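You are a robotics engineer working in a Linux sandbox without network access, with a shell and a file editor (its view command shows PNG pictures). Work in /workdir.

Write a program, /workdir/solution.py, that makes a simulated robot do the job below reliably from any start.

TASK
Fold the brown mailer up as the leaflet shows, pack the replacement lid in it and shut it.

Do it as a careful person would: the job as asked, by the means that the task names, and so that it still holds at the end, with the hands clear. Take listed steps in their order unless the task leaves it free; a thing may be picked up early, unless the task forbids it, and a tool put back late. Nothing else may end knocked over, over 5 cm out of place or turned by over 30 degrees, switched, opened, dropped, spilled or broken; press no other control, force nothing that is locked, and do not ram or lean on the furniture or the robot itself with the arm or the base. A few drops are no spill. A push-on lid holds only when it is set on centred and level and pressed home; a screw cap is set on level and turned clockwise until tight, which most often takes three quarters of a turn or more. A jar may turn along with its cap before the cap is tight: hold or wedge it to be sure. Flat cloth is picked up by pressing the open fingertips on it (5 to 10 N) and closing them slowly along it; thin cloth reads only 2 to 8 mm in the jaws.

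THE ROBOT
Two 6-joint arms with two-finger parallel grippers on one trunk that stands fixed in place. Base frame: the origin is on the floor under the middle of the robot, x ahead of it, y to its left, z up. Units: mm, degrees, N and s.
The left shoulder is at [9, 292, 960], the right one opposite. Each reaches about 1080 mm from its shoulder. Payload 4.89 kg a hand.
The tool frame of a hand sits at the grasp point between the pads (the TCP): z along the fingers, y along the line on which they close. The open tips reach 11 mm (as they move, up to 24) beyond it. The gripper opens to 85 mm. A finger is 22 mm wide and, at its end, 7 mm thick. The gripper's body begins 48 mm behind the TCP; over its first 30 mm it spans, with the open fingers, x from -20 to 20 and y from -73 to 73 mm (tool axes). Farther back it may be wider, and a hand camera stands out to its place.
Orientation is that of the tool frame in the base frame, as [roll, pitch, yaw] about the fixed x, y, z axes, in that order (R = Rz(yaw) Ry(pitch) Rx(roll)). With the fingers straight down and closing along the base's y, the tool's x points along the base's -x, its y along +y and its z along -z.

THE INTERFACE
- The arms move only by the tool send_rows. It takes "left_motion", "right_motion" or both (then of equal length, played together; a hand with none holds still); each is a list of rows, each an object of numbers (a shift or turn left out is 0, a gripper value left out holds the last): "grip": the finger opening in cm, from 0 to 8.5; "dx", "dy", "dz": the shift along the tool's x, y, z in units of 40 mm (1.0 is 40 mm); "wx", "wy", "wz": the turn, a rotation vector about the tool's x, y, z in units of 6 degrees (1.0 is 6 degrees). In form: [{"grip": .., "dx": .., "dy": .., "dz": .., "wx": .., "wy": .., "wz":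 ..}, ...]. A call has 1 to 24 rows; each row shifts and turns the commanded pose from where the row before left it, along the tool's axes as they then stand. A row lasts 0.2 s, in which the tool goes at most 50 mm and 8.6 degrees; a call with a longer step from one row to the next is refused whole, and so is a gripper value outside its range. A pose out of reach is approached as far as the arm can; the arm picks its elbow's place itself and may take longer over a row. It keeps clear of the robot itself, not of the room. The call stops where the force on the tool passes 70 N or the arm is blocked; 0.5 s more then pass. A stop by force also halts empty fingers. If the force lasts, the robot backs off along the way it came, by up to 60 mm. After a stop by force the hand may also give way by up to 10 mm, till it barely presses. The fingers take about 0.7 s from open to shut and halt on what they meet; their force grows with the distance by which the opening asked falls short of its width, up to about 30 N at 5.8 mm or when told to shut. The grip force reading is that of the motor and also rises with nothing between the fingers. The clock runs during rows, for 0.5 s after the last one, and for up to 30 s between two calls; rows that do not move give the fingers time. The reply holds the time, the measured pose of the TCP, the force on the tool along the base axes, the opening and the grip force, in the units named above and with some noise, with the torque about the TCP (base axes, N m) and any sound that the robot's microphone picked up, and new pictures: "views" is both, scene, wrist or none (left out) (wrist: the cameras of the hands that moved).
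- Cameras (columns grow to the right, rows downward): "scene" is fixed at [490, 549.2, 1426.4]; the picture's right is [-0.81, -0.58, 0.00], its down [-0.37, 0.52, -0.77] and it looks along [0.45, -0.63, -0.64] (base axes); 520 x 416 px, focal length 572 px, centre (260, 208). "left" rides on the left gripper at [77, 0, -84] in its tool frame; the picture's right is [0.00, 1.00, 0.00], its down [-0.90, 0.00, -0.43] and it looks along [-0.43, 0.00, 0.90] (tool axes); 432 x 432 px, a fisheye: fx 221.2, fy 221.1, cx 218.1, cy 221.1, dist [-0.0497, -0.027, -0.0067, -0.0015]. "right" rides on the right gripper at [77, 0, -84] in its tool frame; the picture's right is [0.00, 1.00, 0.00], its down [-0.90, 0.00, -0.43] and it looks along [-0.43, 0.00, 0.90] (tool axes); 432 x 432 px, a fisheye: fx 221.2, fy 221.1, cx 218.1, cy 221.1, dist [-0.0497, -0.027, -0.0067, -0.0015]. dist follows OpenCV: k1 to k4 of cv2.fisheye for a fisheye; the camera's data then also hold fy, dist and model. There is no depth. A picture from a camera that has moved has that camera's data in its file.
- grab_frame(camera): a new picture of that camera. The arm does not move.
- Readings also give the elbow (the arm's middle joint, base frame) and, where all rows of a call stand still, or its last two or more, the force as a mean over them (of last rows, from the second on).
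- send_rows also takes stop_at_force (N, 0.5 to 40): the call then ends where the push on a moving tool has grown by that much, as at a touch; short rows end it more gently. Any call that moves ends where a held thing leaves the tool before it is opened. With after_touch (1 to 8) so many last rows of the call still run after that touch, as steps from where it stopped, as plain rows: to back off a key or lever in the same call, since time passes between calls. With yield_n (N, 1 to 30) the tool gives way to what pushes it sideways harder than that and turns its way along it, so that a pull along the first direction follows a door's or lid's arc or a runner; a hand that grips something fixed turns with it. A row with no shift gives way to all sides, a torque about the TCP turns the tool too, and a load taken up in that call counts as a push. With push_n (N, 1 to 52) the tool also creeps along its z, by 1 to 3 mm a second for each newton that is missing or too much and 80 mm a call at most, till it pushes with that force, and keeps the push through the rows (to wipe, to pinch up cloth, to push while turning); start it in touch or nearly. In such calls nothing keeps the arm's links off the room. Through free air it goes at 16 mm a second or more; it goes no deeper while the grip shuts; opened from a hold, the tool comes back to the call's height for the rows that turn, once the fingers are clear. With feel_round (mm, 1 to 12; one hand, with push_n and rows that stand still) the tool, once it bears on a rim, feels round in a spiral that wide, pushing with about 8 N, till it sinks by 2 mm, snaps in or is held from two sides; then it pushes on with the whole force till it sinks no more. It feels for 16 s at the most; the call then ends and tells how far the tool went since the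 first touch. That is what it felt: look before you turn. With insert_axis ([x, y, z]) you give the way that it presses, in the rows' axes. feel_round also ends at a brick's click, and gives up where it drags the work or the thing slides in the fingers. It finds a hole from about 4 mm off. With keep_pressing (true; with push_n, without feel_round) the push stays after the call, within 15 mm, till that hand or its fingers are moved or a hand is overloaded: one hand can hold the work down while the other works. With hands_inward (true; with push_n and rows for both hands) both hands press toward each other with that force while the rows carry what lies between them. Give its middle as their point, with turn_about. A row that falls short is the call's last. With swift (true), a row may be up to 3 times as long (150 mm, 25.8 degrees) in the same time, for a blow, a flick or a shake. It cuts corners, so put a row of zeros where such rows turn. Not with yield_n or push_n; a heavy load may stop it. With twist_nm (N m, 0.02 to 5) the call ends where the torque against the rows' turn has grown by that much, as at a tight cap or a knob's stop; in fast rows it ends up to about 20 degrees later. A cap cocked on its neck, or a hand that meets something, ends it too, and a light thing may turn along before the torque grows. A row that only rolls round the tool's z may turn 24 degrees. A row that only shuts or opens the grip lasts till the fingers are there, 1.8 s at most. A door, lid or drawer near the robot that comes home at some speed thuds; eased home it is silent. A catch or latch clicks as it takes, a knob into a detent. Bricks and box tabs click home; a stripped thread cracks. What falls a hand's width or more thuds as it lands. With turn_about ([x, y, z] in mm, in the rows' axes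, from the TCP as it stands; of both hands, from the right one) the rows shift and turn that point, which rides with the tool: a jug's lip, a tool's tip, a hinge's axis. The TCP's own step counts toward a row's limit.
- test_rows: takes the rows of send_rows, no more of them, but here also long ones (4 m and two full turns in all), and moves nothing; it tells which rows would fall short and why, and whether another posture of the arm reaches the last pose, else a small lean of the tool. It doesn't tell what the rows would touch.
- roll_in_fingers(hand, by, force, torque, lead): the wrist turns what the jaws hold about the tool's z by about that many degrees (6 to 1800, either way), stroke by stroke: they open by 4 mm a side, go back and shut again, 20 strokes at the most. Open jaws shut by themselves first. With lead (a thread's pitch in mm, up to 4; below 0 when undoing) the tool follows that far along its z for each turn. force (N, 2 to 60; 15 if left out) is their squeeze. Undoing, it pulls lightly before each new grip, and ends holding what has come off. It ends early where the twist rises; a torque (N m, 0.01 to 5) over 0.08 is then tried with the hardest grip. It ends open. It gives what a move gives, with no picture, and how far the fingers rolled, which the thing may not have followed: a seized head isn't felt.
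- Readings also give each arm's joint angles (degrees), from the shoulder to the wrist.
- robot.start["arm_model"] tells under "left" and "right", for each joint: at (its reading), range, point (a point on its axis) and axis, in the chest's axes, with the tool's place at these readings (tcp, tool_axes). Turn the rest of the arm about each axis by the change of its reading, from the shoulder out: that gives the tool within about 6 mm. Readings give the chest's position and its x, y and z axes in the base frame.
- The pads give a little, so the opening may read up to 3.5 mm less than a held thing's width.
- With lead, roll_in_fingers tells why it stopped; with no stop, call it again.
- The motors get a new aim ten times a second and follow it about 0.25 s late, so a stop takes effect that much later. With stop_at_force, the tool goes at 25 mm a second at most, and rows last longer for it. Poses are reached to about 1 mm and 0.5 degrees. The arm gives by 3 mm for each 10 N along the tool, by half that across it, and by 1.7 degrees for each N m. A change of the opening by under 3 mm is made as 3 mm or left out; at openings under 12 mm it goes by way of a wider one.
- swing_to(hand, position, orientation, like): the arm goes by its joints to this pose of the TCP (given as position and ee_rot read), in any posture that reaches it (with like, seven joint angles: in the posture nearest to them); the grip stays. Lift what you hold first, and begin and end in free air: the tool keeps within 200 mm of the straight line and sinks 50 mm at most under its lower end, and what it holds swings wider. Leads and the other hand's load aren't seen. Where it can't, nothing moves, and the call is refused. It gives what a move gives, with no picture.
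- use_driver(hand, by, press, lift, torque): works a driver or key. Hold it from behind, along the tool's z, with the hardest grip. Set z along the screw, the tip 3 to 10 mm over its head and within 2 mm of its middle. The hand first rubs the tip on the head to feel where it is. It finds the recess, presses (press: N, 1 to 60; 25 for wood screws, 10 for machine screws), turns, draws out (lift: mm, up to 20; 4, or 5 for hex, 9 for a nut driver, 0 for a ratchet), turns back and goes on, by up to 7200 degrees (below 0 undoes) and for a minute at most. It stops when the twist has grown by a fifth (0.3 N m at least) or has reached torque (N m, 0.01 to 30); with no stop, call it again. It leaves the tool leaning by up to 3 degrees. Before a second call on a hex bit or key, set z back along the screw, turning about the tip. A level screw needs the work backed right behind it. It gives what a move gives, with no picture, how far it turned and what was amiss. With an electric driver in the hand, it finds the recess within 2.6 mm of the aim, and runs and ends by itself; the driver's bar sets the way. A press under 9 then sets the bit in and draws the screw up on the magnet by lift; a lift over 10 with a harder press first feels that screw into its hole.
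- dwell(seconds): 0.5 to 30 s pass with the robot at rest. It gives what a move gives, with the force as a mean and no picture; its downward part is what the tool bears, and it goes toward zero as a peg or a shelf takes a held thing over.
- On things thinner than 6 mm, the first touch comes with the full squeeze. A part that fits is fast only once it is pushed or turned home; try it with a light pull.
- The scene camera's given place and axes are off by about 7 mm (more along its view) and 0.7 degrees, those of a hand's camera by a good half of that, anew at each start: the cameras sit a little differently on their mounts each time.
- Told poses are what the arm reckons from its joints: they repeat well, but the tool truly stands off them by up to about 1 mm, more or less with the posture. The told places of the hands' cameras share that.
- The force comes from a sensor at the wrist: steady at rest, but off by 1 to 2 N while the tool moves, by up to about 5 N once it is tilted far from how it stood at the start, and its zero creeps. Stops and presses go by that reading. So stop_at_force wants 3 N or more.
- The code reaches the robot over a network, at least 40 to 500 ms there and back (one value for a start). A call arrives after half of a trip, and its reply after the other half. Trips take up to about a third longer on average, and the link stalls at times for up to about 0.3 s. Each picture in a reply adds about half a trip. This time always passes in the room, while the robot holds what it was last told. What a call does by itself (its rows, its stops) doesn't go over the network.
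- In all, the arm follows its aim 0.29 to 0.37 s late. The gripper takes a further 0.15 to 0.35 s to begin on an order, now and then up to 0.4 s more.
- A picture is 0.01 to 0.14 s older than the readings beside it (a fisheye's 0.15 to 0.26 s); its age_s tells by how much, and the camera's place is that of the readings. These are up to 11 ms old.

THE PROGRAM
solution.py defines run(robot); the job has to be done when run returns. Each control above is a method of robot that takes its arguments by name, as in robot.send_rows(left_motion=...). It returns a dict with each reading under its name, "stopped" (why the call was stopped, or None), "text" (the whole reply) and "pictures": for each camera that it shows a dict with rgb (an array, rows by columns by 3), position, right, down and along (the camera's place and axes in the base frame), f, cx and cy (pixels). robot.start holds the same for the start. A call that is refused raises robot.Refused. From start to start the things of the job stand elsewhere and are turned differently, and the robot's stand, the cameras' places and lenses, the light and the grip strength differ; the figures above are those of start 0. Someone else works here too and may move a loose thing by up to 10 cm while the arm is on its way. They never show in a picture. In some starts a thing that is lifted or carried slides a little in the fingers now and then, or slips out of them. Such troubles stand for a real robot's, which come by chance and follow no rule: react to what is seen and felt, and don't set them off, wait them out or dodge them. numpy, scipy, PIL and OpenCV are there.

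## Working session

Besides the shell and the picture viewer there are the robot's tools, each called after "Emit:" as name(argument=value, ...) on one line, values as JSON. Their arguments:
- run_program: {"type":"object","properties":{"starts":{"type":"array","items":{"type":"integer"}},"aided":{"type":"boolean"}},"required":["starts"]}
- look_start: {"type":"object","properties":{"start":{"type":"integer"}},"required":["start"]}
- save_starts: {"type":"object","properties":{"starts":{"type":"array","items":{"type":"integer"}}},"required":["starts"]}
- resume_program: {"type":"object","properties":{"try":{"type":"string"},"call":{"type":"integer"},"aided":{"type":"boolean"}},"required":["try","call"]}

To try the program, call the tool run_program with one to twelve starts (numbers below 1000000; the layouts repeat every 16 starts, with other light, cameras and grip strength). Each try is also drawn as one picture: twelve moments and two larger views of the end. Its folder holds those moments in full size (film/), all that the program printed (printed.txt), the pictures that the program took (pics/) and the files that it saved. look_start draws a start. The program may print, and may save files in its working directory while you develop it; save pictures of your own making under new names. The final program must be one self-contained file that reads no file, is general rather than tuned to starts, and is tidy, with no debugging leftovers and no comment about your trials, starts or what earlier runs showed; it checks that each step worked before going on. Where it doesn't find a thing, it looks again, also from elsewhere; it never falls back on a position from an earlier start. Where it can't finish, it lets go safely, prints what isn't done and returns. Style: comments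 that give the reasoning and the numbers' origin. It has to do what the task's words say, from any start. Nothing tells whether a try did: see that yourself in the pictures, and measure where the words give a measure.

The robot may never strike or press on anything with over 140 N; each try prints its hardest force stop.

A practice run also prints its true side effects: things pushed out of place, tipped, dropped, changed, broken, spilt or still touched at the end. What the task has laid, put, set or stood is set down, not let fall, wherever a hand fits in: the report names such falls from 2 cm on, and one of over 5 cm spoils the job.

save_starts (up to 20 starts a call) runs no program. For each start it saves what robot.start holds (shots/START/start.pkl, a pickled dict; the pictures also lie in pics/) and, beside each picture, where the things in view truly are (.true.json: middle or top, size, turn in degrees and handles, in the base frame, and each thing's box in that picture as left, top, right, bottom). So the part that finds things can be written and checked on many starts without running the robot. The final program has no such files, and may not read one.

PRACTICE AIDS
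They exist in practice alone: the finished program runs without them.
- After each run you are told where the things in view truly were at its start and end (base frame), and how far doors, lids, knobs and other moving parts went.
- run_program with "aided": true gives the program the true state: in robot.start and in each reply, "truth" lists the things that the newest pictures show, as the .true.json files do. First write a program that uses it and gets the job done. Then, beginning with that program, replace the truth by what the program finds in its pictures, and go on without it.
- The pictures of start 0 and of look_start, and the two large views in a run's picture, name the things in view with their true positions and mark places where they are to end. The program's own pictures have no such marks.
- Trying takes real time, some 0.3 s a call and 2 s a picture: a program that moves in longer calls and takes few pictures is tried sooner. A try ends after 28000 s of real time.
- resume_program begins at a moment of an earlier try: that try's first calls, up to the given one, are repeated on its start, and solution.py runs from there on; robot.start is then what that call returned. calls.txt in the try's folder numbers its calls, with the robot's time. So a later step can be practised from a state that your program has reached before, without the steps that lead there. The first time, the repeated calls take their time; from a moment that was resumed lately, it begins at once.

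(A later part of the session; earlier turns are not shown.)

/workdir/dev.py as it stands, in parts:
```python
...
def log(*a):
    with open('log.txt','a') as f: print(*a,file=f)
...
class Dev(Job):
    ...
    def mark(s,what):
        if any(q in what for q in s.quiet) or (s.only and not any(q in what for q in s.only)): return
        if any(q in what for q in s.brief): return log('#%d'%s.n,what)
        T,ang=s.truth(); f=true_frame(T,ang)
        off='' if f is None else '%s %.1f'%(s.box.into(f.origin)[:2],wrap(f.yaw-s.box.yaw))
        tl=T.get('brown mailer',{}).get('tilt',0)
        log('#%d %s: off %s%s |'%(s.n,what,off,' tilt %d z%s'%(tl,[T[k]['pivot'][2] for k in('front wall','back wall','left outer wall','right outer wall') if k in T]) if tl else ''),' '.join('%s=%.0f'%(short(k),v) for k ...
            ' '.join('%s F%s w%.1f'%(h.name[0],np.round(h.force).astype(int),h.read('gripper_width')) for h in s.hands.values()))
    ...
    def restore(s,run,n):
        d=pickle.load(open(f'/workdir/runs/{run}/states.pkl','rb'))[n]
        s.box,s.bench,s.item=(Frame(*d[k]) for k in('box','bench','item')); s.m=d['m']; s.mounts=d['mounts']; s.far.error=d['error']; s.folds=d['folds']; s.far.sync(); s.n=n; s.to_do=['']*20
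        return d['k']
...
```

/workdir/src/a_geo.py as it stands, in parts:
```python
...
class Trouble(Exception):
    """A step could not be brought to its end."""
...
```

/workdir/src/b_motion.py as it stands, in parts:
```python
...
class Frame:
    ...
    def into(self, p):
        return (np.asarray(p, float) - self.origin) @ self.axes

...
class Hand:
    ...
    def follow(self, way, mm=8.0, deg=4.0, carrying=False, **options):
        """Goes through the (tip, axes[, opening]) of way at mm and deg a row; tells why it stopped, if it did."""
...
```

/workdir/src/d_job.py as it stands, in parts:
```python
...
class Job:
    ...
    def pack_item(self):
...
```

```bash
cd /workdir && sed -n 430,860p src/d_job.py; cat dev.py
```

```text
        hand.work(back + [(vec(m * 20, 100, 50), R)], 15)
        self.mark('back done')
        hand.travel((vec(m * 60, 140, 60), R), (vec(m * 220, 130, 200), leaning(10, Y, m * X)))
        self.rest(m)
        self.let_go_base(-m)

    def raise_front(self):
        m, hand = self.m, self.far
        self.hold_base(m, m * 45, 24, leaning(30, vec(m, -0.6, 0), -Y))
        R, x, y = leaning(45, -Y, -Y), -m * 40, FRONT_Y - 45
        first = pushing('front', {}, R, x, y)
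        hand.travel((first + vec(0, -45, 60), R, 0), (first + vec(0, -45, -3), R), (first + vec(0, 0, -3), R))
        back = self.overfold(-m, 'front', R, x, y, 0, 149)
        hand.work(back + [(back[-1][0] - 60 * R[:, 2], R)], 15)
        self.mark('front done')
        self.rest(-m)
        self.let_go_base(m)

    def worker(self, side):
        """The hand that can lean out over that side: its own, unless that arm is at full stretch already."""
        return side if self.bench.into(self.arm_base(side))[1] > -700 else -side

    def steady_base(self, s, x):
        """Hand s holds the base down, from over the front wall."""
        self.hold_base(s, x, 27, leaning(42, -Y, -Y))

    def square_wall(self, s, name, R, x, y):
        """Folding the ears leaves their wall leaning out; pushes it back until the ears stand on the base."""
        hand = self.hands[s]
        start, end = (pushing(name, {name: angle}, R, x, y) for angle in (62, 104))
        hand.travel((start, R))
        if not hand.feel(end - start, 3.5):
            raise Trouble(f'the {name} wall was not felt')
        self.mark(f'{name} squared {hand.true_tip} {pushing(name, {name: 92}, R, x, y)}')
        hand.work([(start, R)], 6)

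    def fold_ears(self, side, last):
        s = self.worker(side)
        hand, mirror = self.hands[s], vec(side, 1, 1)

        def axes(lean, toward, camera=-100):
            return leaning(lean, mirror * [*heading(toward), 0], mirror * [*heading(camera), 0])

        def pose(x, y, z, *tilt):
            return vec(x, y, z) * mirror, axes(*tilt)

        def on_ear(wall, y, angle, *tilt):
            name, R = (f'{wall} ear', side), axes(*tilt)
            # Past 90 degrees the push leans the wall outward a little.
            return pushing(name, {wall: np.interp(angle, [90, 150], [89, 81]), name: angle}, R, side * 127, y), R

        waiting = pose(160, -20, 270, 20, 0, -80)
        hand.travel((*waiting, 0))
        self.steady_base(-s, -side * (38 if side == self.m else 70))  # the far side's ears come first
        tilt = 15 if s == side == self.m else 28, 10, -63  # the near arm is folded up tightly on its own side
        hand.travel(pose(150, -60, 130, *tilt), pose(152, -95, 70, *tilt), pose(140, -106, 30, *tilt),
                    pose(118, -106, 20, *tilt))
        self.sweep(s, 'front ear', [on_ear('front', -78, a, *tilt) for a in steps(-32, 154, 8)], 13)
        self.mark('front ear done')
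        if last:
            hand.travel(pose(118, -45, 85, *tilt), pose(85, -90, 80, *tilt))
            self.square_wall(s, 'front', axes(*tilt), side * 74, FRONT_Y - 44)
            hand.travel(pose(85, -90, 85, *tilt))
        # The hand's lean swings round with the back ear, and its narrow side faces the wing above it.
        camera = (0, -62) if s == side else (-170, -102)
        hand.travel(pose(140, -30, 100, 25, 0, -90), pose(168, 30, 90, 28, 0, camera[0]),
                    pose(160, 75, 50, 32, 10, camera[0]), pose(146, 104, 28, 36, 25, camera[0]),
                    pose(120, 104, 22, 42, 32, camera[0]))
        marks = -20, 10, 45, 85, 150
        self.sweep(s, 'back ear', [on_ear('back', 78, a, np.interp(a, [60, 150], [42, 32]),
                                          np.interp(a, marks, [30, 18, -4, -25, -32]), np.interp(a, [50, 130], camera))
                                   for a in steps(-32, 154, 8)], 13)
        hand.work([pose(135, 15, 60, 30, -5, camera[1]), pose(150, -10, 120, 22, 0, -90)], 15)
        self.mark('back ear done')
        if last:
            around = [pose(215, 20, 130, 10, 0, -60), pose(215, 170, 110, 12, 60, -10), pose(150, 195, 50, 22, 85, 0),
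                      pose(45, 165, 32, 28, 90, 0), pose(40, 112, 30, 42, 90, 0)]
            hand.travel(*around)
            self.square_wall(s, 'back', around[-1][1], side * 40, BACK_Y + 35)
            hand.travel(*around[::-1])
        hand.travel(waiting)
        self.let_go_base(-s)
        self.rest(s)

    def raise_side(self, side):
        """Lifts an outer side wall by its front edge, where that overhangs the table."""
        way = vec(-0.3 * side, -1, 0) if side == self.m else -Y  # keeps the near wrist off its own shoulder
        hand, name, R = self.hands[side], ('outer', side), leaning(36, way, -Y)
        first = pushing(name, {}, R, side * 135, -57)
        waiting = first + vec(0, -10, 130), leaning(25, way, -Y)
        hand.travel((*waiting, 0))
        self.steady_base(-side, -side * 36)
        hand.travel((first + vec(0, -22, 30), R), (first + vec(0, -18, -3), R), (first - 3 * Z, R))
        self.sweep(side, name, [(pushing(name, {name: a}, R, side * 135, -57), R) for a in steps(0, 90, 6)], 5)
        hand.shift(-25 * Y, 15)
        self.mark('outer done')
        hand.travel(waiting)
        self.let_go_base(-side)
        self.rest(side)

    def grip_wall(self, s, side):
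        """Hand s takes a finished side wall from above; the shutting jaws also draw the box square."""
        hand, R = self.hands[s], leaning(30, -Y, -Y)
        tip = vec(side * 90, 8, 36)
        hand.travel((tip - 130 * R[:, 2], R, 40), (tip, R))
        hand.work([(tip, R, 0)] * 2)
        if not 6 < hand.read('gripper_width') < 13:
            raise Trouble('the side wall is not between the fingers')

    def let_go_wall(self, s):
        hand = self.hands[s]
        hand.work([(hand.tip, hand.axes, 40)])
        hand.sync()
        hand.shift(-130 * hand.axes[:, 2], 30)
        self.rest(s)

    def roll_side(self, side, second):
        """Rolls the inner wall over the ears and latches its tabs in the base."""
        s = self.worker(side)
        hand, mirror = self.hands[s], vec(side, 1, 1)

        def pad(at, x, z, lean, width):
            """The inner (at = -1) or outer (at = 1) pad's tip at x, z."""
            across = vec(np.cos(np.radians(lean)), 0, -np.sin(np.radians(lean)))
            return (vec(x, 0, z) - at * width / 2 * across) * mirror, leaning(lean, side * X, -Y), width

        def roll_over():
            """The inner finger gets under the slanting, straight wall, stands it up and lays its upper half level."""
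            hand.travel(pad(-1, 222, 150, 10, 46), pad(-1, 222, 45, 10, 46))
            hand.work([pad(-1, *p, 46) for p in ((180, 48, 12), (160, 75, 16), (140, 92, 22), (122, 100, 26), (101, 101, 30))])
            hand.work([pad(-1, x, z, 30, 46) for x, z in ((85, 101), (70, 95), (60, 82), (56, 66))], 5)

        def catch_again():
            """A wall that has sprung back is a hook: the outer pad stands it up under the inner finger."""
            hand.travel(pad(1, 185, 130, 20, 70), pad(1, 165, 25, 40, 70))
            hand.work([pad(1, 112, 25, 40, 70), pad(1, 101, 33, 38, 66), pad(1, 95.5, 40, 32, 52)], 5)

        waiting = pad(-1, 150, 270, 12, 46)
        hand.travel(waiting)
        if second:
            self.grip_wall(-s, -side)
        else:
            self.steady_base(-s, -side * 38)
        for entry in (roll_over, catch_again, catch_again):
            self.clicks = 0
            entry()
            self.mark('inner level')
            for z, lean, width in ((32, 25, 46), (24, 20, 42), (16, 13, 37), (12, 6, 32)):
                hand.work([pad(1, 95.5, z + 3, lean, width)] * 2 + [pad(1, 95.5, z, lean, width)], 3, 2)
            self.mark('inner down')
            # The tabs now meet the base.  Pinched right behind them they slide on, and prise the top strip up.
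            for z in np.arange(12, 19, 0.7):
                width = float(hand.read('gripper_width'))
                if width < 12:
                    break
                tip, R, _ = pad(1, 96.5, z, 0, width - 2)
                hand.work([(tip, R, max(width - 6, 0))] * 4, 3, 2)
            self.mark('tabs over')
            hand.work([pad(-1, 87, 20, -2, 24), pad(-1, 87, 29, -2, 24)], 2)
            if self.clicks < 2:  # the inner pad alone wipes down the wall, and so draws the tabs into their slots
                hand.bear(side * X, 12, 16)
                hand.shift(-19 * Z, 2)
            self.mark('tabs in')
            hand.work([pad(-1, 80, 12, 0, 24), pad(-1, 78, 80, 0, 24)], 12)
            R = leaning(-6, side * X, -Y)
            for y in (0, -28, 28):
                hand.travel((vec(side * 86, y, 82), R, 0), (vec(side * 86, y, 70), R))
                hand.feel(-14 * Z, 3)
                hand.bear(-Z, 18, 14)
                self.mark(f'pressed {self.clicks}')
                hand.shift(25 * Z)
                if self.clicks != 1:
                    break
            hand.travel(waiting)
            if self.clicks >= 2:
                break
        else:
            raise Trouble('the tabs of a side wall did not click home')
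        if second:
            self.let_go_wall(-s)
        else:
            self.let_go_base(-s)
        self.rest(s)

    def fold_wing(self, side):
        """One finger sweeps the wing round, the other comes behind the lid, and the jaws squeeze the two together."""
        s = self.worker(side)
        hand, (Q, t) = self.hands[s], placed('lid', {'back': 89, 'lid': -6})

        def pose(angle, behind=None, out=0):
            """The front pad's leading corner is 40 mm out on the wing, 52 mm above the lid's crease."""
            lean = np.radians(np.interp(angle, [20, 110], [25, 47]))  # the palm has to pass the lid's edge
            along = -vec(side * np.sin(lean), np.cos(lean), 0)  # in the flat blank's axes
            inward = vec(-side * np.cos(lean), np.sin(lean), 0)
            R = Q @ np.column_stack([inward, np.cross(along, inward), along])
            x, z = turn(Z, angle)[:2, :2] @ [40, -CARD / 2] + [WING_X + out, CARD / 2]
            width = 54 if behind is None else z + behind
            return Q @ (vec(side * x, LID_Y + 52, z - width / 2) - 11 * inward) + t, R, width

        waiting = vec(side * 200, 80, 250), leaning(15, side * X, -side * X), 54
        hand.travel(waiting)
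        self.steady_base(-s, -side * 12)
        start = pose(-45)
        hand.travel((start[0] + vec(side * 40, 0, 70), *start[1:]), start)
        hand.work([pose(a) for a in steps(-45, 45, 10)], 6)
        self.mark('wing half')
        hand.work([pose(a) for a in steps(45, 92, 10)], 6)
        self.mark('wing square')
        squeeze = [pose(*p) for p in ((100, 6), (112, 2), (125, 1), (138, 0), (150, 0), (161, 0))]
        hand.work(squeeze, 4)
        self.note(self.robot.dwell(seconds=9))
        self.mark('wing held')
        hand.work([pose(125, 3), pose(100, 8), pose(75), pose(60, out=30)], 8)
        self.mark('wing done')
        hand.travel(waiting)
        self.let_go_base(-s)
        self.rest(s)

    def fold_flap(self):
        """Pinches the flap from above and folds it; the lid leans back meanwhile, as the hand cannot turn that far."""
        m, hand = self.m, self.near

        def pose(lid, flap, width, above=24):
            Q, t = placed('flap', {'back': 89, 'lid': lid, 'flap': flap})
            R = Q @ np.column_stack([m * X, np.cross(-Y, m * X), -Y])
            return Q @ vec(m * 40, FLAP_Y + above, CARD / 2) + t, R, width

        waiting = pose(-6, 3, 60, 95)
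        hand.travel(waiting)
        self.grip_wall(-m, -m)
        hand.travel(pose(-6, self.folds['flap'], 60, 95), pose(-6, self.folds['flap'], 60))
        hand.work([pose(-6, 3, 0)] * 2)
        if not 1 < hand.read('gripper_width') < 5:
            raise Trouble('the flap is not between the fingers')
        self.mark('flap pinched')
        hand.work([pose(-6 - 60 * k, 3 + 113 * k, 0) for k in steps(0, 1, 0.08)], 6)
        self.note(self.robot.dwell(seconds=9))
        self.mark('flap held')
        hand.work([pose(-66 + 74 * k, 116 - 70 * k, 0) for k in steps(0, 1, 0.08)], 6)
        self.note(self.robot.dwell(seconds=8))  # just past upright, the lid forgets that it was bent back
        self.mark('flap eased')
        hand.work([pose(-2, 54, 0), pose(-2, 54, 40), pose(-2, 54, 40, 80)], 10)
        self.mark('flap done')
        hand.travel(waiting)
        inward = 36 - self.bench.into(self.box.origin)[1]  # the box no longer needs to overhang
        self.far.work([(self.far.tip + inward * Y, self.far.axes)] * 2, 4)
        self.box = self.box.moved(0, inward)
        self.let_go_wall(-m)
        self.rest(m)

    def pack_item(self):
        for _ in range(5):
            self.find_item()
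            s = self.nearest_arm(self.item.origin)
            hand, R = self.hands[s], leaning(17, -Y, -Y)  # leaning, the hand passes under the flap
            held = self.take_item(s, 17)
            if held is None:
                self.rest(s)
                continue
            # It is carried low, and over the table all the way; it comes in from the side, in front of the wing.
            (x, y, z), place = hand.tip, vec(0, -2, CARD) - R @ held
            beside = np.sign(x) * 165
            way = [(vec(x, y, z + 14), hand.axes), (vec(np.sign(x) * max(abs(x), 200), y, z + 14), hand.axes)]
            way += [(place + by, R) for by in ((beside, -40, 11), (beside, -43, 70), (0, -43, 70), (0, -8, 68), (0, 0, 45), (0, 0, 12))]
            kept = self.carry_item(s, way, ITEM_WIDTH + 14)
            hand.work([(hand.tip + vec(0, -60, 130), hand.axes)], 25)
            self.rest(s)
            view = self.look(self.m, vec(0, -25, 372), vec(0, 0, 0), -Y)
            self.rest(self.m)
            self.mark(f'item in box {item_in_box(view, self.box)}')
            if kept and item_in_box(view, self.box) > 0.7:
                return
        raise Trouble('the replacement lid could not be put in the box')

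    def lid_pose(self, ajar, flap, on_flap=0.0):
        """The point of the outer face that far along the flap from its crease, with the lid ajar by that angle."""
        return on_panel('flap', {'back': 90, 'lid': 90 - ajar, 'flap': flap}, 0, FLAP_Y + on_flap, 0)

    def lower_lid(self):
        """Brings the lid down with the flap outside, so that it stays half shut.

        The fingertips bear on the flap next to its crease, so steeply that the box neither slides nor tips.
        """
        hand, R = self.near, leaning(0, Y, -Y)

        def pose(ajar):
            """The tips' front edge is on the flap; when that has come level, they cover the ridge."""
            edge, ridge = self.lid_pose(ajar, 62, 12.5), self.lid_pose(ajar, 0)
            return vec(0, min(edge[1] + 10, ridge[1] + (-2 if ajar < 62 else 9)), max(edge[2], ridge[2] + 1)), R

        first = pose(104)[0]
        hand.travel((first + 100 * Z, R, 0), (first + 15 * Z, R))
        hand.work([pose(a) for a in steps(104, 60, 5)], 5)
        self.mark('lid 60')
        hand.work([pose(a) for a in steps(60, 14, 5)], 5)
        self.note(self.robot.dwell(seconds=9))
        self.mark('lid 14')
        hand.work([pose(a) for a in steps(14, 55, 8)], 6)
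        hand.shift(60 * Z, 20)
        self.mark('lid lowered')

    def tuck_flap(self):
        """One hand backs the box; the edge of the other's front pad curls the flap in over the front wall."""
        m, back, front = self.m, self.near, self.far
        R = leaning(18, vec(m * 0.82, 0.57, 0), m * X)  # leaning aside keeps its elbow off the other wrist
        points = finger_points(0) @ R.T
        stop = vec(0, BACK_Y + CARD / 2, 46) - min(points[points[:, 2] < 14], key=lambda p: p[1])
        around = [(stop + vec(m * 30, 30, 160), R), (stop + 20 * Y + 20 * Z, R), (stop + 8 * Y, R), (stop, R)]
        back.travel(*around)
        self.mark('backed')
        R = leaning(25, -Y, -Y)

        def pose(ajar, flap):
            return self.lid_pose(ajar, flap, 35) + 10 * R[:, 0], R

        def on_lid(ajar):
            return on_panel('lid', {'back': 90, 'lid': 90 - ajar}, 0, FLAP_Y - 8, 0) - 10 * R[:, 0], R

        aside = vec(-m * 150, -110, 190), R, 36
        front.travel(aside)
        if self.folds['lid'] < 70:
            first = pose(52, 55)
            front.travel((first[0] + vec(-m * 90, -20, 10), R), first)
            front.work([pose(*p) for p in ((42, 64), (35, 70), (32, 77), (31, 86), (32, 97), (34, 109), (28, 109), (24, 107))], 3)
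            front.work([(front.tip + vec(0, -14, 3), R), (front.tip + vec(0, -14, 58), R)], 8)
        front.work([on_lid(32)], 8)
        self.mark('tucked')
        front.work([on_lid(a) for a in steps(32, 5, 5)], 4)
        self.mark('nearly shut')
        front.feel(-18 * Z, 4)
        self.mark(f'touch {front.true_tip - on_lid(0)[0]}')
        front.bear(-Z, 6, 10)
        self.note(self.robot.dwell(seconds=9))
        self.mark(f'pressed {front.true_tip - on_lid(0)[0]}')
        front.shift(15 * Z, 3)
        self.mark('released')
        front.work([(front.tip + vec(0, -20, 60), R), aside], 30)
        self.rest(-m)
        back.travel(*around[::-1])
        self.rest(m)

    # ------------------------------------------------------------ the whole

    def plan(self):
        """The leaflet's steps: (what, method, arguments, {fold: (angle that it should leave, tolerance)})."""
        m = self.m

        def sides(part, angle, tolerance, which=(-1, 1)):
            return {(part, s): (angle, tolerance) for s in which}

        def ears(s, wall):
            return {**sides('front ear', 89, 25, [s]), **sides('back ear', 89, 25, [s]), 'front': wall, 'back': wall}

        def rolled(s):
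            return {('outer', s): (90, 5), ('top', s): (95, 8), ('inner', s): (85, 8), 'front': (89.5, 4), 'back': (89.5, 4)}

        return [
            ('raising the back wall', self.raise_back, [],
             {'back': (88, 12), 'lid': (-9, 16), 'flap': (3, 20), **sides('back ear', -22, 25)}),
            ('raising the front wall', self.raise_front, [], {'front': (88, 12), **sides('front ear', -22, 25)}),
            ('folding the first ears in', self.fold_ears, [-m, False], ears(-m, (81, 16))),
            ('folding the other ears in', self.fold_ears, [m, True], ears(m, (89, 8))),
            *[('raising a side wall', self.raise_side, [s], sides('outer', 46, 14, [s])) for s in (m, -m)],
            *[('rolling a side wall in', self.roll_side, [s, s == m], rolled(s)) for s in (-m, m)],
            *[('folding a wing', self.fold_wing, [s], sides('wing', 95, 16, [s])) for s in (-m, m)],
            ('folding the tuck flap', self.fold_flap, [], {'lid': (-5, 16), 'flap': (54, 16)}),
            ('packing the replacement lid', self.pack_item, [], {}),
            ('lowering the lid', self.lower_lid, [], {'lid': (45, 14), 'flap': (66, 20)}),
            ('tucking the flap in', self.tuck_flap, [], {'lid': (91, 6), 'flap': (88, 20)}),
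        ]

    def back_off(self):
        """Lets go of the card and draws both hands back along their fingers."""
        for hand in self.hands.values():
            width = float(hand.read('gripper_width'))
            if width > hand.opening + 1:
                hand.grip(min(width + 20, 85))
        for s, hand in self.hands.items():
            hand.sync()
            if hand.tip[2] < 200:
                hand.follow([(hand.tip - 140 * hand.axes[:, 2], hand.axes)], 10)
            if self.bench:
                self.rest(s)

    def prepare(self):
        self.survey()
        self.park_item()
        self.place_blank()
        self.match_arms()

    def carry_out(self, what, step, how, aims):
        """Does a step, and does it again unless the pictures then show its folds at their aims."""
        for _ in range(3):
            try:
                step(*how)
                done = self.find_box(aims)
            except Trouble as trouble:
                print(f'While {what}: {trouble}.')
                self.mark(f'trouble {trouble}')
                self.back_off()
                done = self.find_box(aims) and bool(aims)
            self.done(what, aims, done)
            if done:
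                return self.aims.update(aims)
        raise Trouble('it failed three times')

    def finish(self):
        self.to_do = ['bringing the blank to the edge of the table'] + [what for what, *_ in self.plan()]
        self.prepare()
        self.fold(0)

    def fold(self, first):
        for k, step in enumerate(self.plan()):
            self.k = k
            if k < first:
                self.aims.update(step[3])
                continue
            del self.to_do[0]
            self.carry_out(*step)


def run(robot):
    job = Job(robot)
    try:
        job.finish()
    except (Trouble, robot.Refused) as trouble:
        print(f'Stopped, as {trouble}.  Not done: {"; ".join(job.to_do)}.')
        try:
            job.back_off()
        except (Trouble, robot.Refused) as trouble:
            print(f'The hands may not be clear: {trouble}.')
import sys,glob,pickle
sys.path.insert(0,'/workdir')
for f in sorted(glob.glob('/workdir/src/*.py')): exec(compile(open(f).read(),f,'exec'))
np.set_printoptions(precision=1, suppress=True, linewidth=200)
def log(*a):
    with open('log.txt','a') as f: print(*a,file=f)
NAMES={'front wall':'front','back wall':'back','lid':'lid','tuck flap':'flap'}
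for w,s in (('left',-1),('right',1)):
    for a,b in (('front ear','front ear'),('back ear','back ear'),('lid wing','wing'),('outer wall','outer'),('wall top','top'),('inner wall','inner')): NAMES[w+' '+a]=(b,s)
def short(k): return k if isinstance(k,str) else 'LxR'[k[1]+1]+''.join(w[0] for w in k[0].split())
def truth_of(rep):
    tr=rep.get('truth') or []
    if isinstance(tr,dict): tr=tr.get('things',[])
    return {t['name'].replace('brown mailer ',''):t for t in tr}
def true_frame(T,ang):
    A=[];Bp=[]
    for n,k in NAMES.items():
        if n not in T: continue
        par=PANELS[k][0]; ok=True; q=par
        while q!='base':
            ok&=q in ang; q=PANELS[q][0]
        if not ok or (not isinstance(k,str) and k[0] in('front ear','back ear','wing')): continue
        A.append(on_panel(par,ang,*PANELS[k][1])[:2]); Bp.append(T[n]['pivot'][:2])
    m=T.get('brown mailer')
    if m is None and len(A)<2: return None
    y0=0
    if m: A.append([0,0]); Bp.append(m['centre'][:2]); y0=m['yaw']
    A=np.array(A);Bp=np.array(Bp,float)
    def res(v):
        r=(A@turn(Z,v[2])[:2,:2].T+v[:2]-Bp).ravel()
        return np.append(r,wrap(v[2]-y0) if m else 0)
    return Frame(*least_squares(res,[*Bp.mean(0),y0]).x)
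class Dev(Job):
    quiet=(); only=()
    brief=('push from','survey','flat ','item ')
    def __init__(s,robot):
        s.T={}; s.ang={}; s.n=0; s.data=[]; s.states={}; s.views=[]; s.recent=set()
        super().__init__(robot); s.note(robot.start); s.n=0
    def note(s,rep):
        s.n+=1
        T=truth_of(rep)
        if T: s.recent|=set(T); s.T.update(T); s.fresh=T; s.ang.update({NAMES[n]:t['now'] for n,t in T.items() if n in NAMES})
        if rep.get('stopped') and 'changed by as much' not in rep['stopped']: log('   STOP',rep['stopped'][:120])
        for l in rep.get('text','').split('\n'):
            if any(w in l.lower() for w in ('sound','click','thud','short','heard')): log('   TEXT',l[:160])
        return super().note(rep)
    def truth(s,cams=('scene','left','right')):
        T={}
        for c in cams:
            rep=s.note(s.robot.grab_frame(camera=c)); T.update(truth_of(rep))
        return T,{NAMES[n]:t['now'] for n,t in T.items() if n in NAMES}
    def mark(s,what):
        if any(q in what for q in s.quiet) or (s.only and not any(q in what for q in s.only)): return
        if any(q in what for q in s.brief): return log('#%d'%s.n,what)
        T,ang=s.truth(); f=true_frame(T,ang)
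        off='' if f is None else '%s %.1f'%(s.box.into(f.origin)[:2],wrap(f.yaw-s.box.yaw))
        tl=T.get('brown mailer',{}).get('tilt',0)
        log('#%d %s: off %s%s |'%(s.n,what,off,' tilt %d z%s'%(tl,[T[k]['pivot'][2] for k in('front wall','back wall','left outer wall','right outer wall') if k in T]) if tl else ''),' '.join('%s=%.0f'%(short(k),v) for k,v in sorted(ang.items(),key=lambda kv:short(kv[0])) if abs(v)>1.5),'|',
            ' '.join('%s F%s w%.1f'%(h.name[0],np.round(h.force).astype(int),h.read('gripper_width')) for h in s.hands.values()))
    def view(s,c):
        v=super().view(c); s.views.append((c,v.picture)); s.views=s.views[-20:]; return v
    def record(s,tag,views):
        f=true_frame({k:v for k,v in s.T.items() if k in s.recent},s.ang)
        s.data.append(dict(tag=tag,views=[(v.name,v.picture) for v in views],box=f and (*f.origin[:2],f.yaw),prior=(*s.box.origin[:2],s.box.yaw),folds=dict(s.ang),fresh=[NAMES[k] for k in s.recent if k in NAMES],item=s.T.get('replacement lid'),mounts=dict(s.mounts)))
        pickle.dump(s.data,open('data.pkl','wb'))
    def find_box(s,aims):
        s.recent=set(); prior=s.box
        try: return super().find_box(aims)
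        finally:
            s.record('box',s.seen); s.data[-1].update(prior=(*prior.origin[:2],prior.yaw),aims=aims,known=dict(s.aims)); pickle.dump(s.data,open('data.pkl','wb'))
    def done(s,what,new,ok):
        k=s.k
        d=s.data[-1]; f=Frame(*d['box']) if d['box'] else None
        log('#%d %s %d %s | m %s | err %s | bench %s |'%(s.n,'DONE' if ok else 'FAILED',k,what[:14],' '.join('%.2f'%f.match for f in s.fits),f and np.append(f.into(s.box.origin)[:2],wrap(s.box.yaw-f.yaw)),np.append(s.bench.into(s.box.origin)[:2],wrap(s.box.yaw-s.bench.yaw))),
            ' '.join('%s=%.0f(%s)'%(short(n),s.folds[n],'%.0f'%s.ang[n] if n in d['fresh'] else '?') for n in new))
        s.state(k+ok)
    def state(s,k):
        s.states[s.n]=dict(k=k,box=(*s.box.origin[:2],s.box.yaw),bench=(*s.bench.origin[:2],s.bench.yaw),item=(*s.item.origin[:2],s.item.yaw),m=s.m,mounts=dict(s.mounts),error=s.far.error,folds=dict(s.folds))
        pickle.dump(s.states,open('states.pkl','wb'))
    def match_arms(s):
        super().match_arms(); log('#%d READY bench'%s.n,s.bench.origin,s.bench.yaw); s.state(0)
    def restore(s,run,n):
        d=pickle.load(open(f'/workdir/runs/{run}/states.pkl','rb'))[n]
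        s.box,s.bench,s.item=(Frame(*d[k]) for k in('box','bench','item')); s.m=d['m']; s.mounts=d['mounts']; s.far.error=d['error']; s.folds=d['folds']; s.far.sync(); s.n=n; s.to_do=['']*20
        return d['k']
    def item_off(s):
        t=s.T.get('replacement lid')
        if not t: return None
        f=Frame(*t['centre'][:2],t['yaw']).moved(7); return np.append(f.into(s.item.origin)[:2],wrap(s.item.yaw-f.yaw))
    def find_item(s):
        super().find_item(); log('   find_item off',s.item_off(),'at',s.bench.into(s.item.origin)[:2])
    def measure_item(s,h):
        r=super().measure_item(h); log('   measure_item',r,'off',s.item_off()); return r
def probe(j,hand,tip,R,w=0):
    p,R0=hand.aim; Re=j.box.axes@R; pe=j.box.out(tip)-Re[:,2]*tip_length(w)
    row=dict(zip(('dx','dy','dz','wx','wy','wz'),map(float,[*R0.T@(pe-p)/40,*np.degrees(Rotation.from_matrix(R0.T@Re).as_rotvec())/6])))
    return j.robot.test_rows(**{hand.name+'_motion':[row]})['text'],pe,Re
```

```bash
cd /workdir && ls runs/065_start24 && head -30 runs/065_start24/log.txt && sed -n 1,90p runs/065_start24/calls.txt | cut -c1-200
```

```text
calls.txt
film
film.png
log.txt
pics
printed.txt
solution.py
#15 survey 1.31 0.86 [ 2.4 -1.3 -3.9  0.1 -0.2 -0.1]
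#21 item 1.58
   find_item off [11.7  2.3 13. ] at [ 6.8 55.4]
   measure_item True off [ 2.4  0.5 -7. ]
#37 item gripped 58.9
#39 item carried True
#50 item 1.35
   find_item off [  3.4  -2.  -27. ] at [216.6 280.5]
#50 push from [-287.4  158.1    7.9]
#62 push from [-133.9  149.4   24.5]
#72 push from [-133.5  150.    24.4]
#82 push from [-133.1  150.2   24.4]
#93 push from [-133.8  150.2   24.4]
#101 push from [-133.5  150.2   24.4]
#113 push from [-133.   150.2   24.4]
#125 push from [-133.5  150.1   24.4]
#133 push from [-133.6  150.3   24.4]
#145 push from [-133.3  150.1   24.4]
#156 push from [-133.4  150.2   24.4]
#165 push from [-133.3  150.1   24.4]
#175 push from [-133.4  150.2   24.4]
#185 push from [-133.5  150.3   24.4]
#193 push from [-132.9  150.2   24.4]
#203 push from [-133.7  150.1   24.4]
#210 push from [-133.9  150.1   24.4]
#218 push from [-133.5  150.2   24.4]
#227 push from [-133.7  150.2   24.4]
#235 push from [-134.   150.2   24.4]
#243 push from [-133.5  150.2   24.4]
#254 push from [-133.4  150.1   24.4]
1 4.0 s send_rows
2 5.3 s send_rows
3 6.5 s send_rows
4 7.7 s send_rows
5 10.2 s send_rows
6 11.3 s dwell
7 11.4 s grab_frame
8 14.7 s send_rows
9 15.9 s send_rows
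10 17.0 s dwell
11 17.1 s grab_frame
12 22.2 s send_rows
13 23.4 s send_rows
14 24.5 s dwell
15 24.6 s grab_frame
16 29.7 s send_rows
17 30.8 s dwell
18 30.9 s grab_frame
19 32.5 s grab_frame
20 32.6 s grab_frame
21 32.8 s grab_frame
22 37.3 s send_rows
23 38.6 s send_rows
24 39.8 s send_rows
25 41.0 s send_rows
26 42.1 s dwell
27 42.2 s grab_frame
28 47.3 s send_rows
29 48.6 s send_rows
30 49.7 s dwell
31 49.8 s grab_frame
32 54.2 s send_rows
33 55.4 s send_rows
34 56.7 s send_rows
35 57.9 s send_rows
36 63.3 s send_rows
37 66.1 s send_rows
38 71.3 s send_rows
39 74.3 s send_rows
40 76.7 s send_rows
41 78.3 s send_rows
42 81.9 s send_rows
43 83.2 s send_rows
44 84.3 s send_rows
45 85.6 s send_rows
46 86.7 s dwell
47 86.8 s grab_frame
48 88.4 s grab_frame
49 88.6 s grab_frame
50 88.8 s grab_frame
51 92.4 s send_rows
52 93.6 s send_rows
53 94.8 s send_rows
54 96.0 s send_rows
55 101.7 s send_rows
56 107.3 s send_rows
57 109.3 s send_rows
58 111.1 s send_rows
59 113.5 s send_rows
60 114.7 s send_rows
61 115.8 s dwell
62 116.0 s grab_frame
63 120.9 s send_rows
64 122.1 s send_rows
65 125.5 s send_rows
66 127.1 s send_rows
67 129.9 s send_rows
68 131.2 s send_rows
69 132.4 s send_rows
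70 133.6 s send_rows
71 134.7 s dwell
72 134.8 s grab_frame
73 140.4 s send_rows
74 141.6 s send_rows
75 145.1 s send_rows
76 146.7 s send_rows
77 149.6 s send_rows
78 150.8 s send_rows
79 152.0 s send_rows
80 153.2 s send_rows
81 154.2 s dwell
82 154.4 s grab_frame
83 159.8 s send_rows
84 161.0 s send_rows
85 162.2 s send_rows
86 165.8 s send_rows
87 167.4 s send_rows
88 170.3 s send_rows
89 171.5 s send_rows
90 172.8 s send_rows
```

```bash
cd /workdir && ls runs/065_start24/film runs/065_start24/pics | head -80; cat sheet.py; cat brief
```

```text
runs/065_start24/film:
00_0s.png
01_22s.png
02_47s.png
03_77s.png
04_102s.png
05_130s.png
06_181s.png
07_227s.png
08_289s.png
09_365s.png
10_454s.png
11_518s.png

runs/065_start24/pics:
000_left.json
000_left.png
000_right.json
000_right.png
000_scene.json
000_scene.png
009_left.json
009_left.png
014_left.json
014_left.png
019_left.json
019_left.png
023_left.json
023_left.png
024_scene.json
024_scene.png
025_left.json
025_left.png
026_right.json
026_right.png
033_left.json
033_left.png
038_left.json
038_left.png
059_left.json
059_left.png
060_scene.json
060_scene.png
061_left.json
061_left.png
062_right.json
062_right.png
078_left.json
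078_left.png
090_left.json
090_left.png
102_left.json
102_left.png
115_left.json
115_left.png
125_left.json
125_left.png
139_left.json
139_left.png
152_left.json
152_left.png
161_left.json
161_left.png
175_left.json
175_left.png
187_left.json
187_left.png
197_left.json
197_left.png
208_left.json
208_left.png
219_left.json
219_left.png
228_left.json
228_left.png
239_left.json
239_left.png
247_left.json
247_left.png
255_left.json
import sys,glob,json,cv2,numpy as np
# sheet.py run a b [cams] : contact sheet of pictures a..b (python slice over each camera's pictures)
run,a,b=sys.argv[1],int(sys.argv[2]),int(sys.argv[3]) or None; cams=sys.argv[4].split(',') if len(sys.argv)>4 else ['scene','left','right']
rows=[]
for c in cams:
    ims=[]
    for f in sorted(glob.glob(f'runs/{run}/pics/*_{c}.png'),key=lambda f:int(f.split('/')[-1].split('_')[0]))[a:b]:
        im=cv2.imread(f); im=cv2.resize(im,(int(im.shape[1]*330/im.shape[0]),330)); im=im[:,(im.shape[1]-330)//2:][:,:330].copy()
        cv2.putText(im,f.split('/')[-1][:-4],(4,14),0,.5,(0,255,255)); ims.append(im)
    if ims: rows.append(np.hstack(ims))
w=max(r.shape[1] for r in rows)
cv2.imwrite('my/a.png',np.vstack([np.pad(r,((0,0),(0,w-r.shape[1]),(0,0))) for r in rows]))
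#!/bin/bash
# brief N: compact logs of last N runs
for d in $(ls -d /workdir/runs/*/ | tail -${1:-1}); do echo $d; grep -v 'click, click$' $d/log.txt | python3 -c "
import sys,re
o='';
for l in sys.stdin:
    l=l.strip()
    if 'push from' in l: o+=' p'+re.sub(r' +',' ',l.split('from ')[1]); continue
    if ' DONE ' in l:
        p=l.split('|'); o+=' #'+p[0].split()[0][1:]+'/'+p[0].split()[2]+':'+p[-1].rstrip()+(' m'+p[1].split()[1] if float(p[1].split()[1])<.86 else '')+';'; continue
    o+=' {'+l[:170]+'}'
print(o)"; done
```

View /workdir/runs/065_start24/film.png

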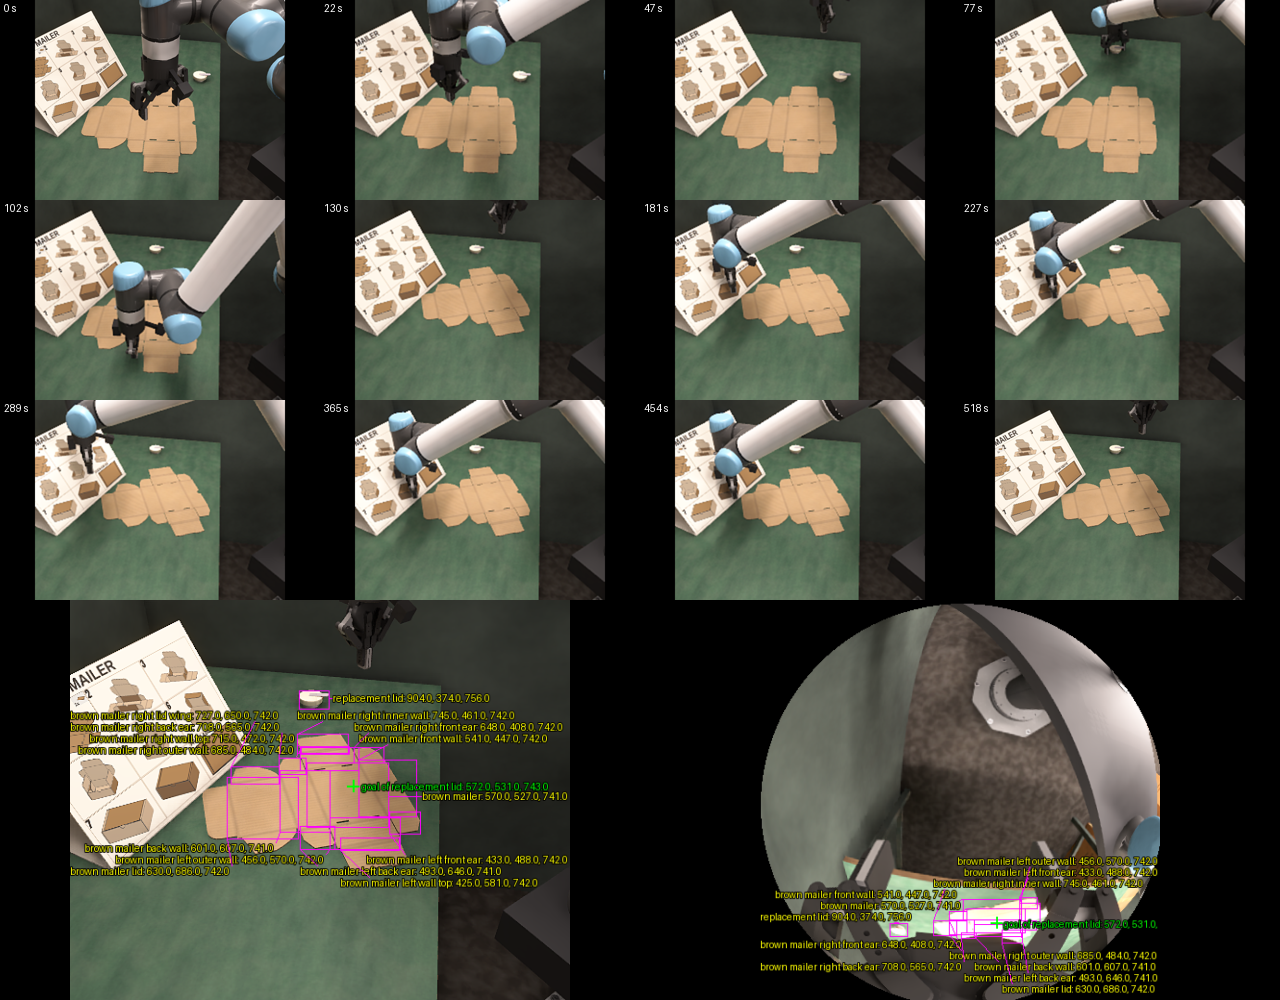

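```bash
cd /workdir && tail -15 runs/065_start25/log.txt | cut -c1-250; tail -15 runs/065_start29/log.txt | cut -c1-250; sed -n 700,760p runs/065_start25/calls.txt | tr '\n' ';'; cat runs/065_start25/printed.txt
```

```text
#702 DONE 10 folding the tu | m 0.92 0.88 0.81 0.72 | err [ 2.7  1.9 -0.1] | bench [-0.4 36.4 -1.2] | lid=-6(-5) flap=52(54)
#705 item 1.29
   find_item off [ -0.    0.6 -64. ] at [214.1 280. ]
   measure_item True off [-2.8  1.8 -4. ]
#716 item gripped 58.8
#718 item carried False
#731 item in box 0.9748396873474121
#734 item 0.78
   TEXT left hand out of reach, approached as far as the arm can: row 14 (row 14: joint 3 at its end (1 is at the shoulder); short by 11.0 mm and 1.0 degrees)
   TEXT left hand out of reach, approached as far as the arm can: row 1 (row 1: joint 3 at its end (1 is at the shoulder); short by 10.0 mm and 0.0 degrees)
   TEXT left hand out of reach, approached as far as the arm can: row 1 (row 1: joint 3 at its end (1 is at the shoulder); short by 9.0 mm and 1.0 degrees)
   TEXT left hand out of reach, approached as far as the arm can: row 1 (row 1: joint 3 at its end (1 is at the shoulder); short by 10.0 mm and 1.0 degrees)
#742 trouble the left hand cannot reach its place: off [-67.8  18.1] 4.6 | Ri=85 Ro=90 Rt=94 Rw=92 flap=67 lid=-2 | l F[0 0 0] w0.0 r F[0 1 0] w40.4
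TROUBLE the box is not seen as it should be
#767 trouble: off [-67.8  18.3] 4.6 | Lo=90 Lt=93 Lw=96 Ri=85 Ro=90 Rt=94 Rw=92 back=90 flap=67 front=90 lid=-2 | l F[0 0 0] w0.0 r F[0 0 0] w40.4
#697 item 1.23
   find_item off [ -7.1  13.9 -12. ] at [224.3 288.4]
   measure_item True off [ -1.6   0.4 -12. ]
#713 item gripped 58.8
   STOP stopped in row 21 (left hand): the held thing left the tool; the commanded pose is now the measured one
#716 item carried False
#732 item in box 0.5955370664596558
#735 item 0.76
   TEXT left hand out of reach, approached as far as the arm can: row 14 (row 14: joint 3 at its end (1 is at the shoulder); short by 14.0 mm and 1.0 degrees)
   TEXT left hand out of reach, approached as far as the arm can: row 1 (row 1: joint 3 at its end (1 is at the shoulder); short by 12.0 mm and 1.0 degrees)
   TEXT left hand out of reach, approached as far as the arm can: row 1 (row 1: joint 3 at its end (1 is at the shoulder); short by 11.0 mm and 1.0 degrees)
   TEXT left hand out of reach, approached as far as the arm can: row 1 (row 1: joint 3 at its end (1 is at the shoulder); short by 11.0 mm and 1.0 degrees)
#746 trouble the left hand cannot reach its place: off [-73.1  28.1] 1.3 | Ri=86 Ro=90 Rt=94 Rw=89 flap=67 lid=4 | l F[ 0  1 -1] w0.0 r F[ 1 -1  1] w40.5
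TROUBLE the box is not seen as it should be
#769 trouble: off [-73.1  28.4] 1.1 | Li=86 Lo=90 Lt=93 Lw=96 Ri=86 Ro=90 Rt=94 Rw=89 back=89 flap=67 front=89 lid=4 | l F[ 0  0 -1] w0.0 r F[ 0 -1  1] w40.5
700 1340.0 s send_rows;701 1341.1 s send_rows;702 1342.3 s send_rows;703 1345.0 s grab_frame;704 1345.2 s grab_frame;705 1345.3 s grab_frame;706 1349.5 s send_rows;707 1350.6 s send_rows;708 1351.7 s send_rows;709 1352.8 s dwell;710 1352.8 s grab_frame;711 1358.1 s send_rows;712 1359.2 s dwell;713 1359.3 s grab_frame;714 1362.7 s send_rows;715 1368.0 s send_rows;716 1370.7 s send_rows;717 1376.2 s send_rows;718 1382.1 s send_rows;719 1384.3 s send_rows;720 1385.8 s send_rows;721 1387.7 s send_rows;722 1390.4 s send_rows;723 1391.5 s send_rows;724 1394.8 s send_rows;725 1395.9 s send_rows;726 1397.0 s dwell;727 1397.0 s grab_frame;728 1399.5 s send_rows;729 1400.6 s send_rows;730 1401.8 s send_rows;731 1402.9 s send_rows;732 1403.0 s grab_frame;733 1403.1 s grab_frame;734 1403.2 s grab_frame;735 1404.8 s send_rows;736 1408.4 s send_rows;737 1409.3 s send_rows;738 1410.3 s send_rows;739 1411.2 s send_rows;740 1411.2 s grab_frame;741 1411.4 s grab_frame;742 1411.5 s grab_frame;743 1415.4 s send_rows;744 1416.5 s send_rows;745 1417.7 s send_rows;746 1418.8 s send_rows;747 1419.9 s send_rows;748 1421.0 s send_rows;749 1423.7 s send_rows;750 1424.9 s send_rows;751 1426.0 s send_rows;752 1427.1 s send_rows;753 1428.2 s dwell;754 1428.2 s grab_frame;755 1430.6 s send_rows;756 1431.7 s send_rows;757 1432.9 s send_rows;758 1434.0 s send_rows;759 1435.1 s dwell;760 1435.1 s grab_frame;While packing the replacement lid: the left hand cannot reach its place.
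```

View /workdir/runs/065_start25/film.png

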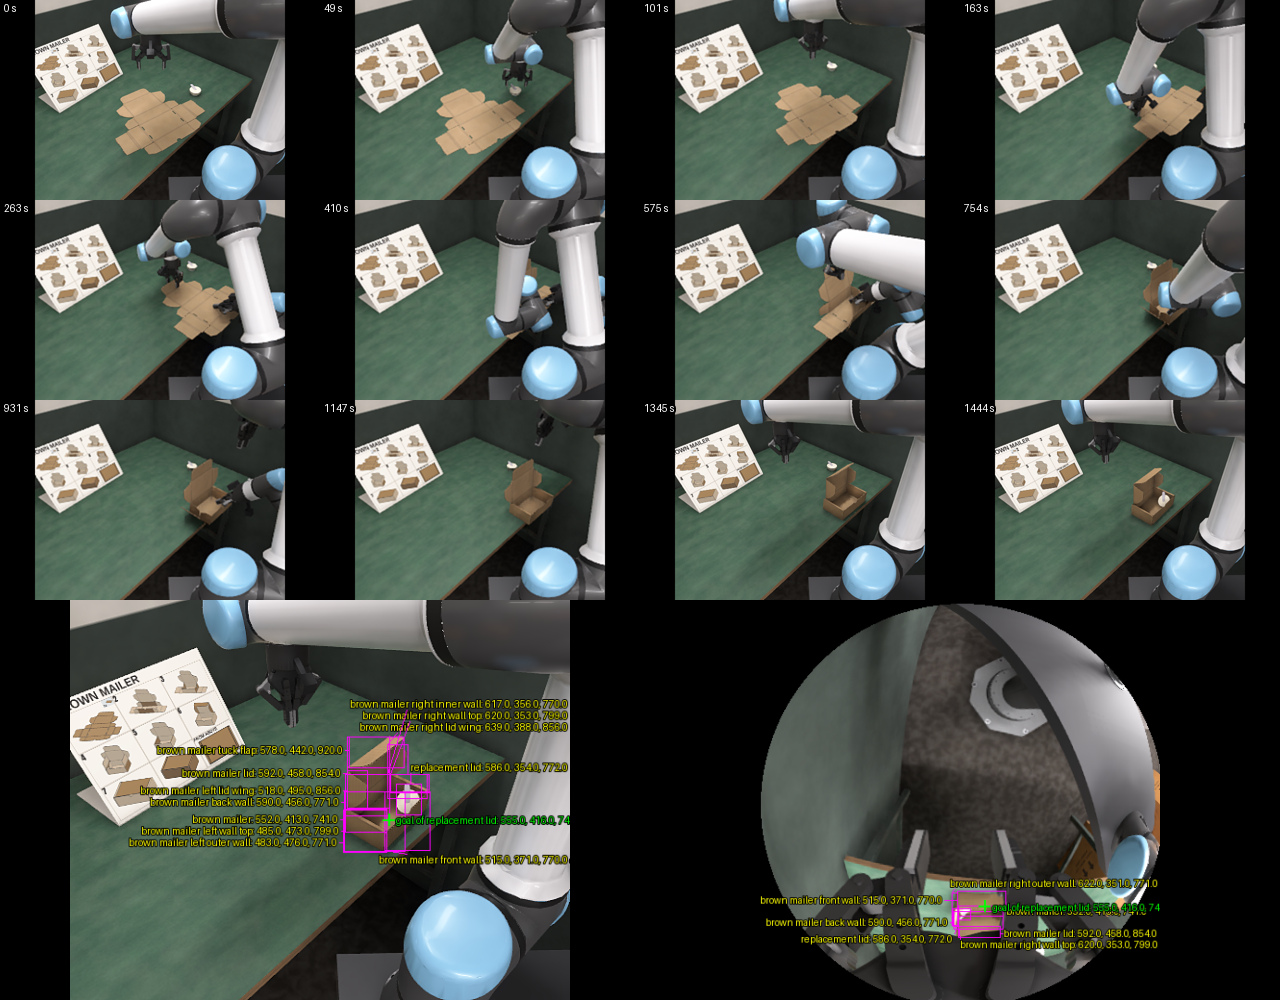

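```bash
cd /workdir && cp solution.py my/solution_full_dev.py && cat solution.py && cat > solution.py <<'EOF'
from dev import *
def run(robot):
    j=Dev(robot); k=j.restore('065_start25',702)
    def carry(s,way,opening=85):
        hand=j.hands[s]
        for i,p in enumerate(way):
            st=hand.follow([p],15,5,carrying=True)
            j.mark('way %d %s'%(i,hand.true_tip))
            t=j.T.get('replacement lid'); log('   item',j.box.into(t['centre']),t['yaw']-j.box.yaw,t.get('tilt'))
        raise Trouble('x')
    j.carry_item=carry
    try: j.pack_item()
    except Trouble: pass
EOF
```

```text
import sys; sys.path.insert(0,'/workdir')
from dev import *
def run(robot):
    j=Dev(robot); j.quiet=('flat 1','item close 1'); j.only=('survey','item ','flat','trouble','push from')
    try: j.finish()
    except Trouble as e:
        log('TROUBLE',e); j.mark('trouble')
```

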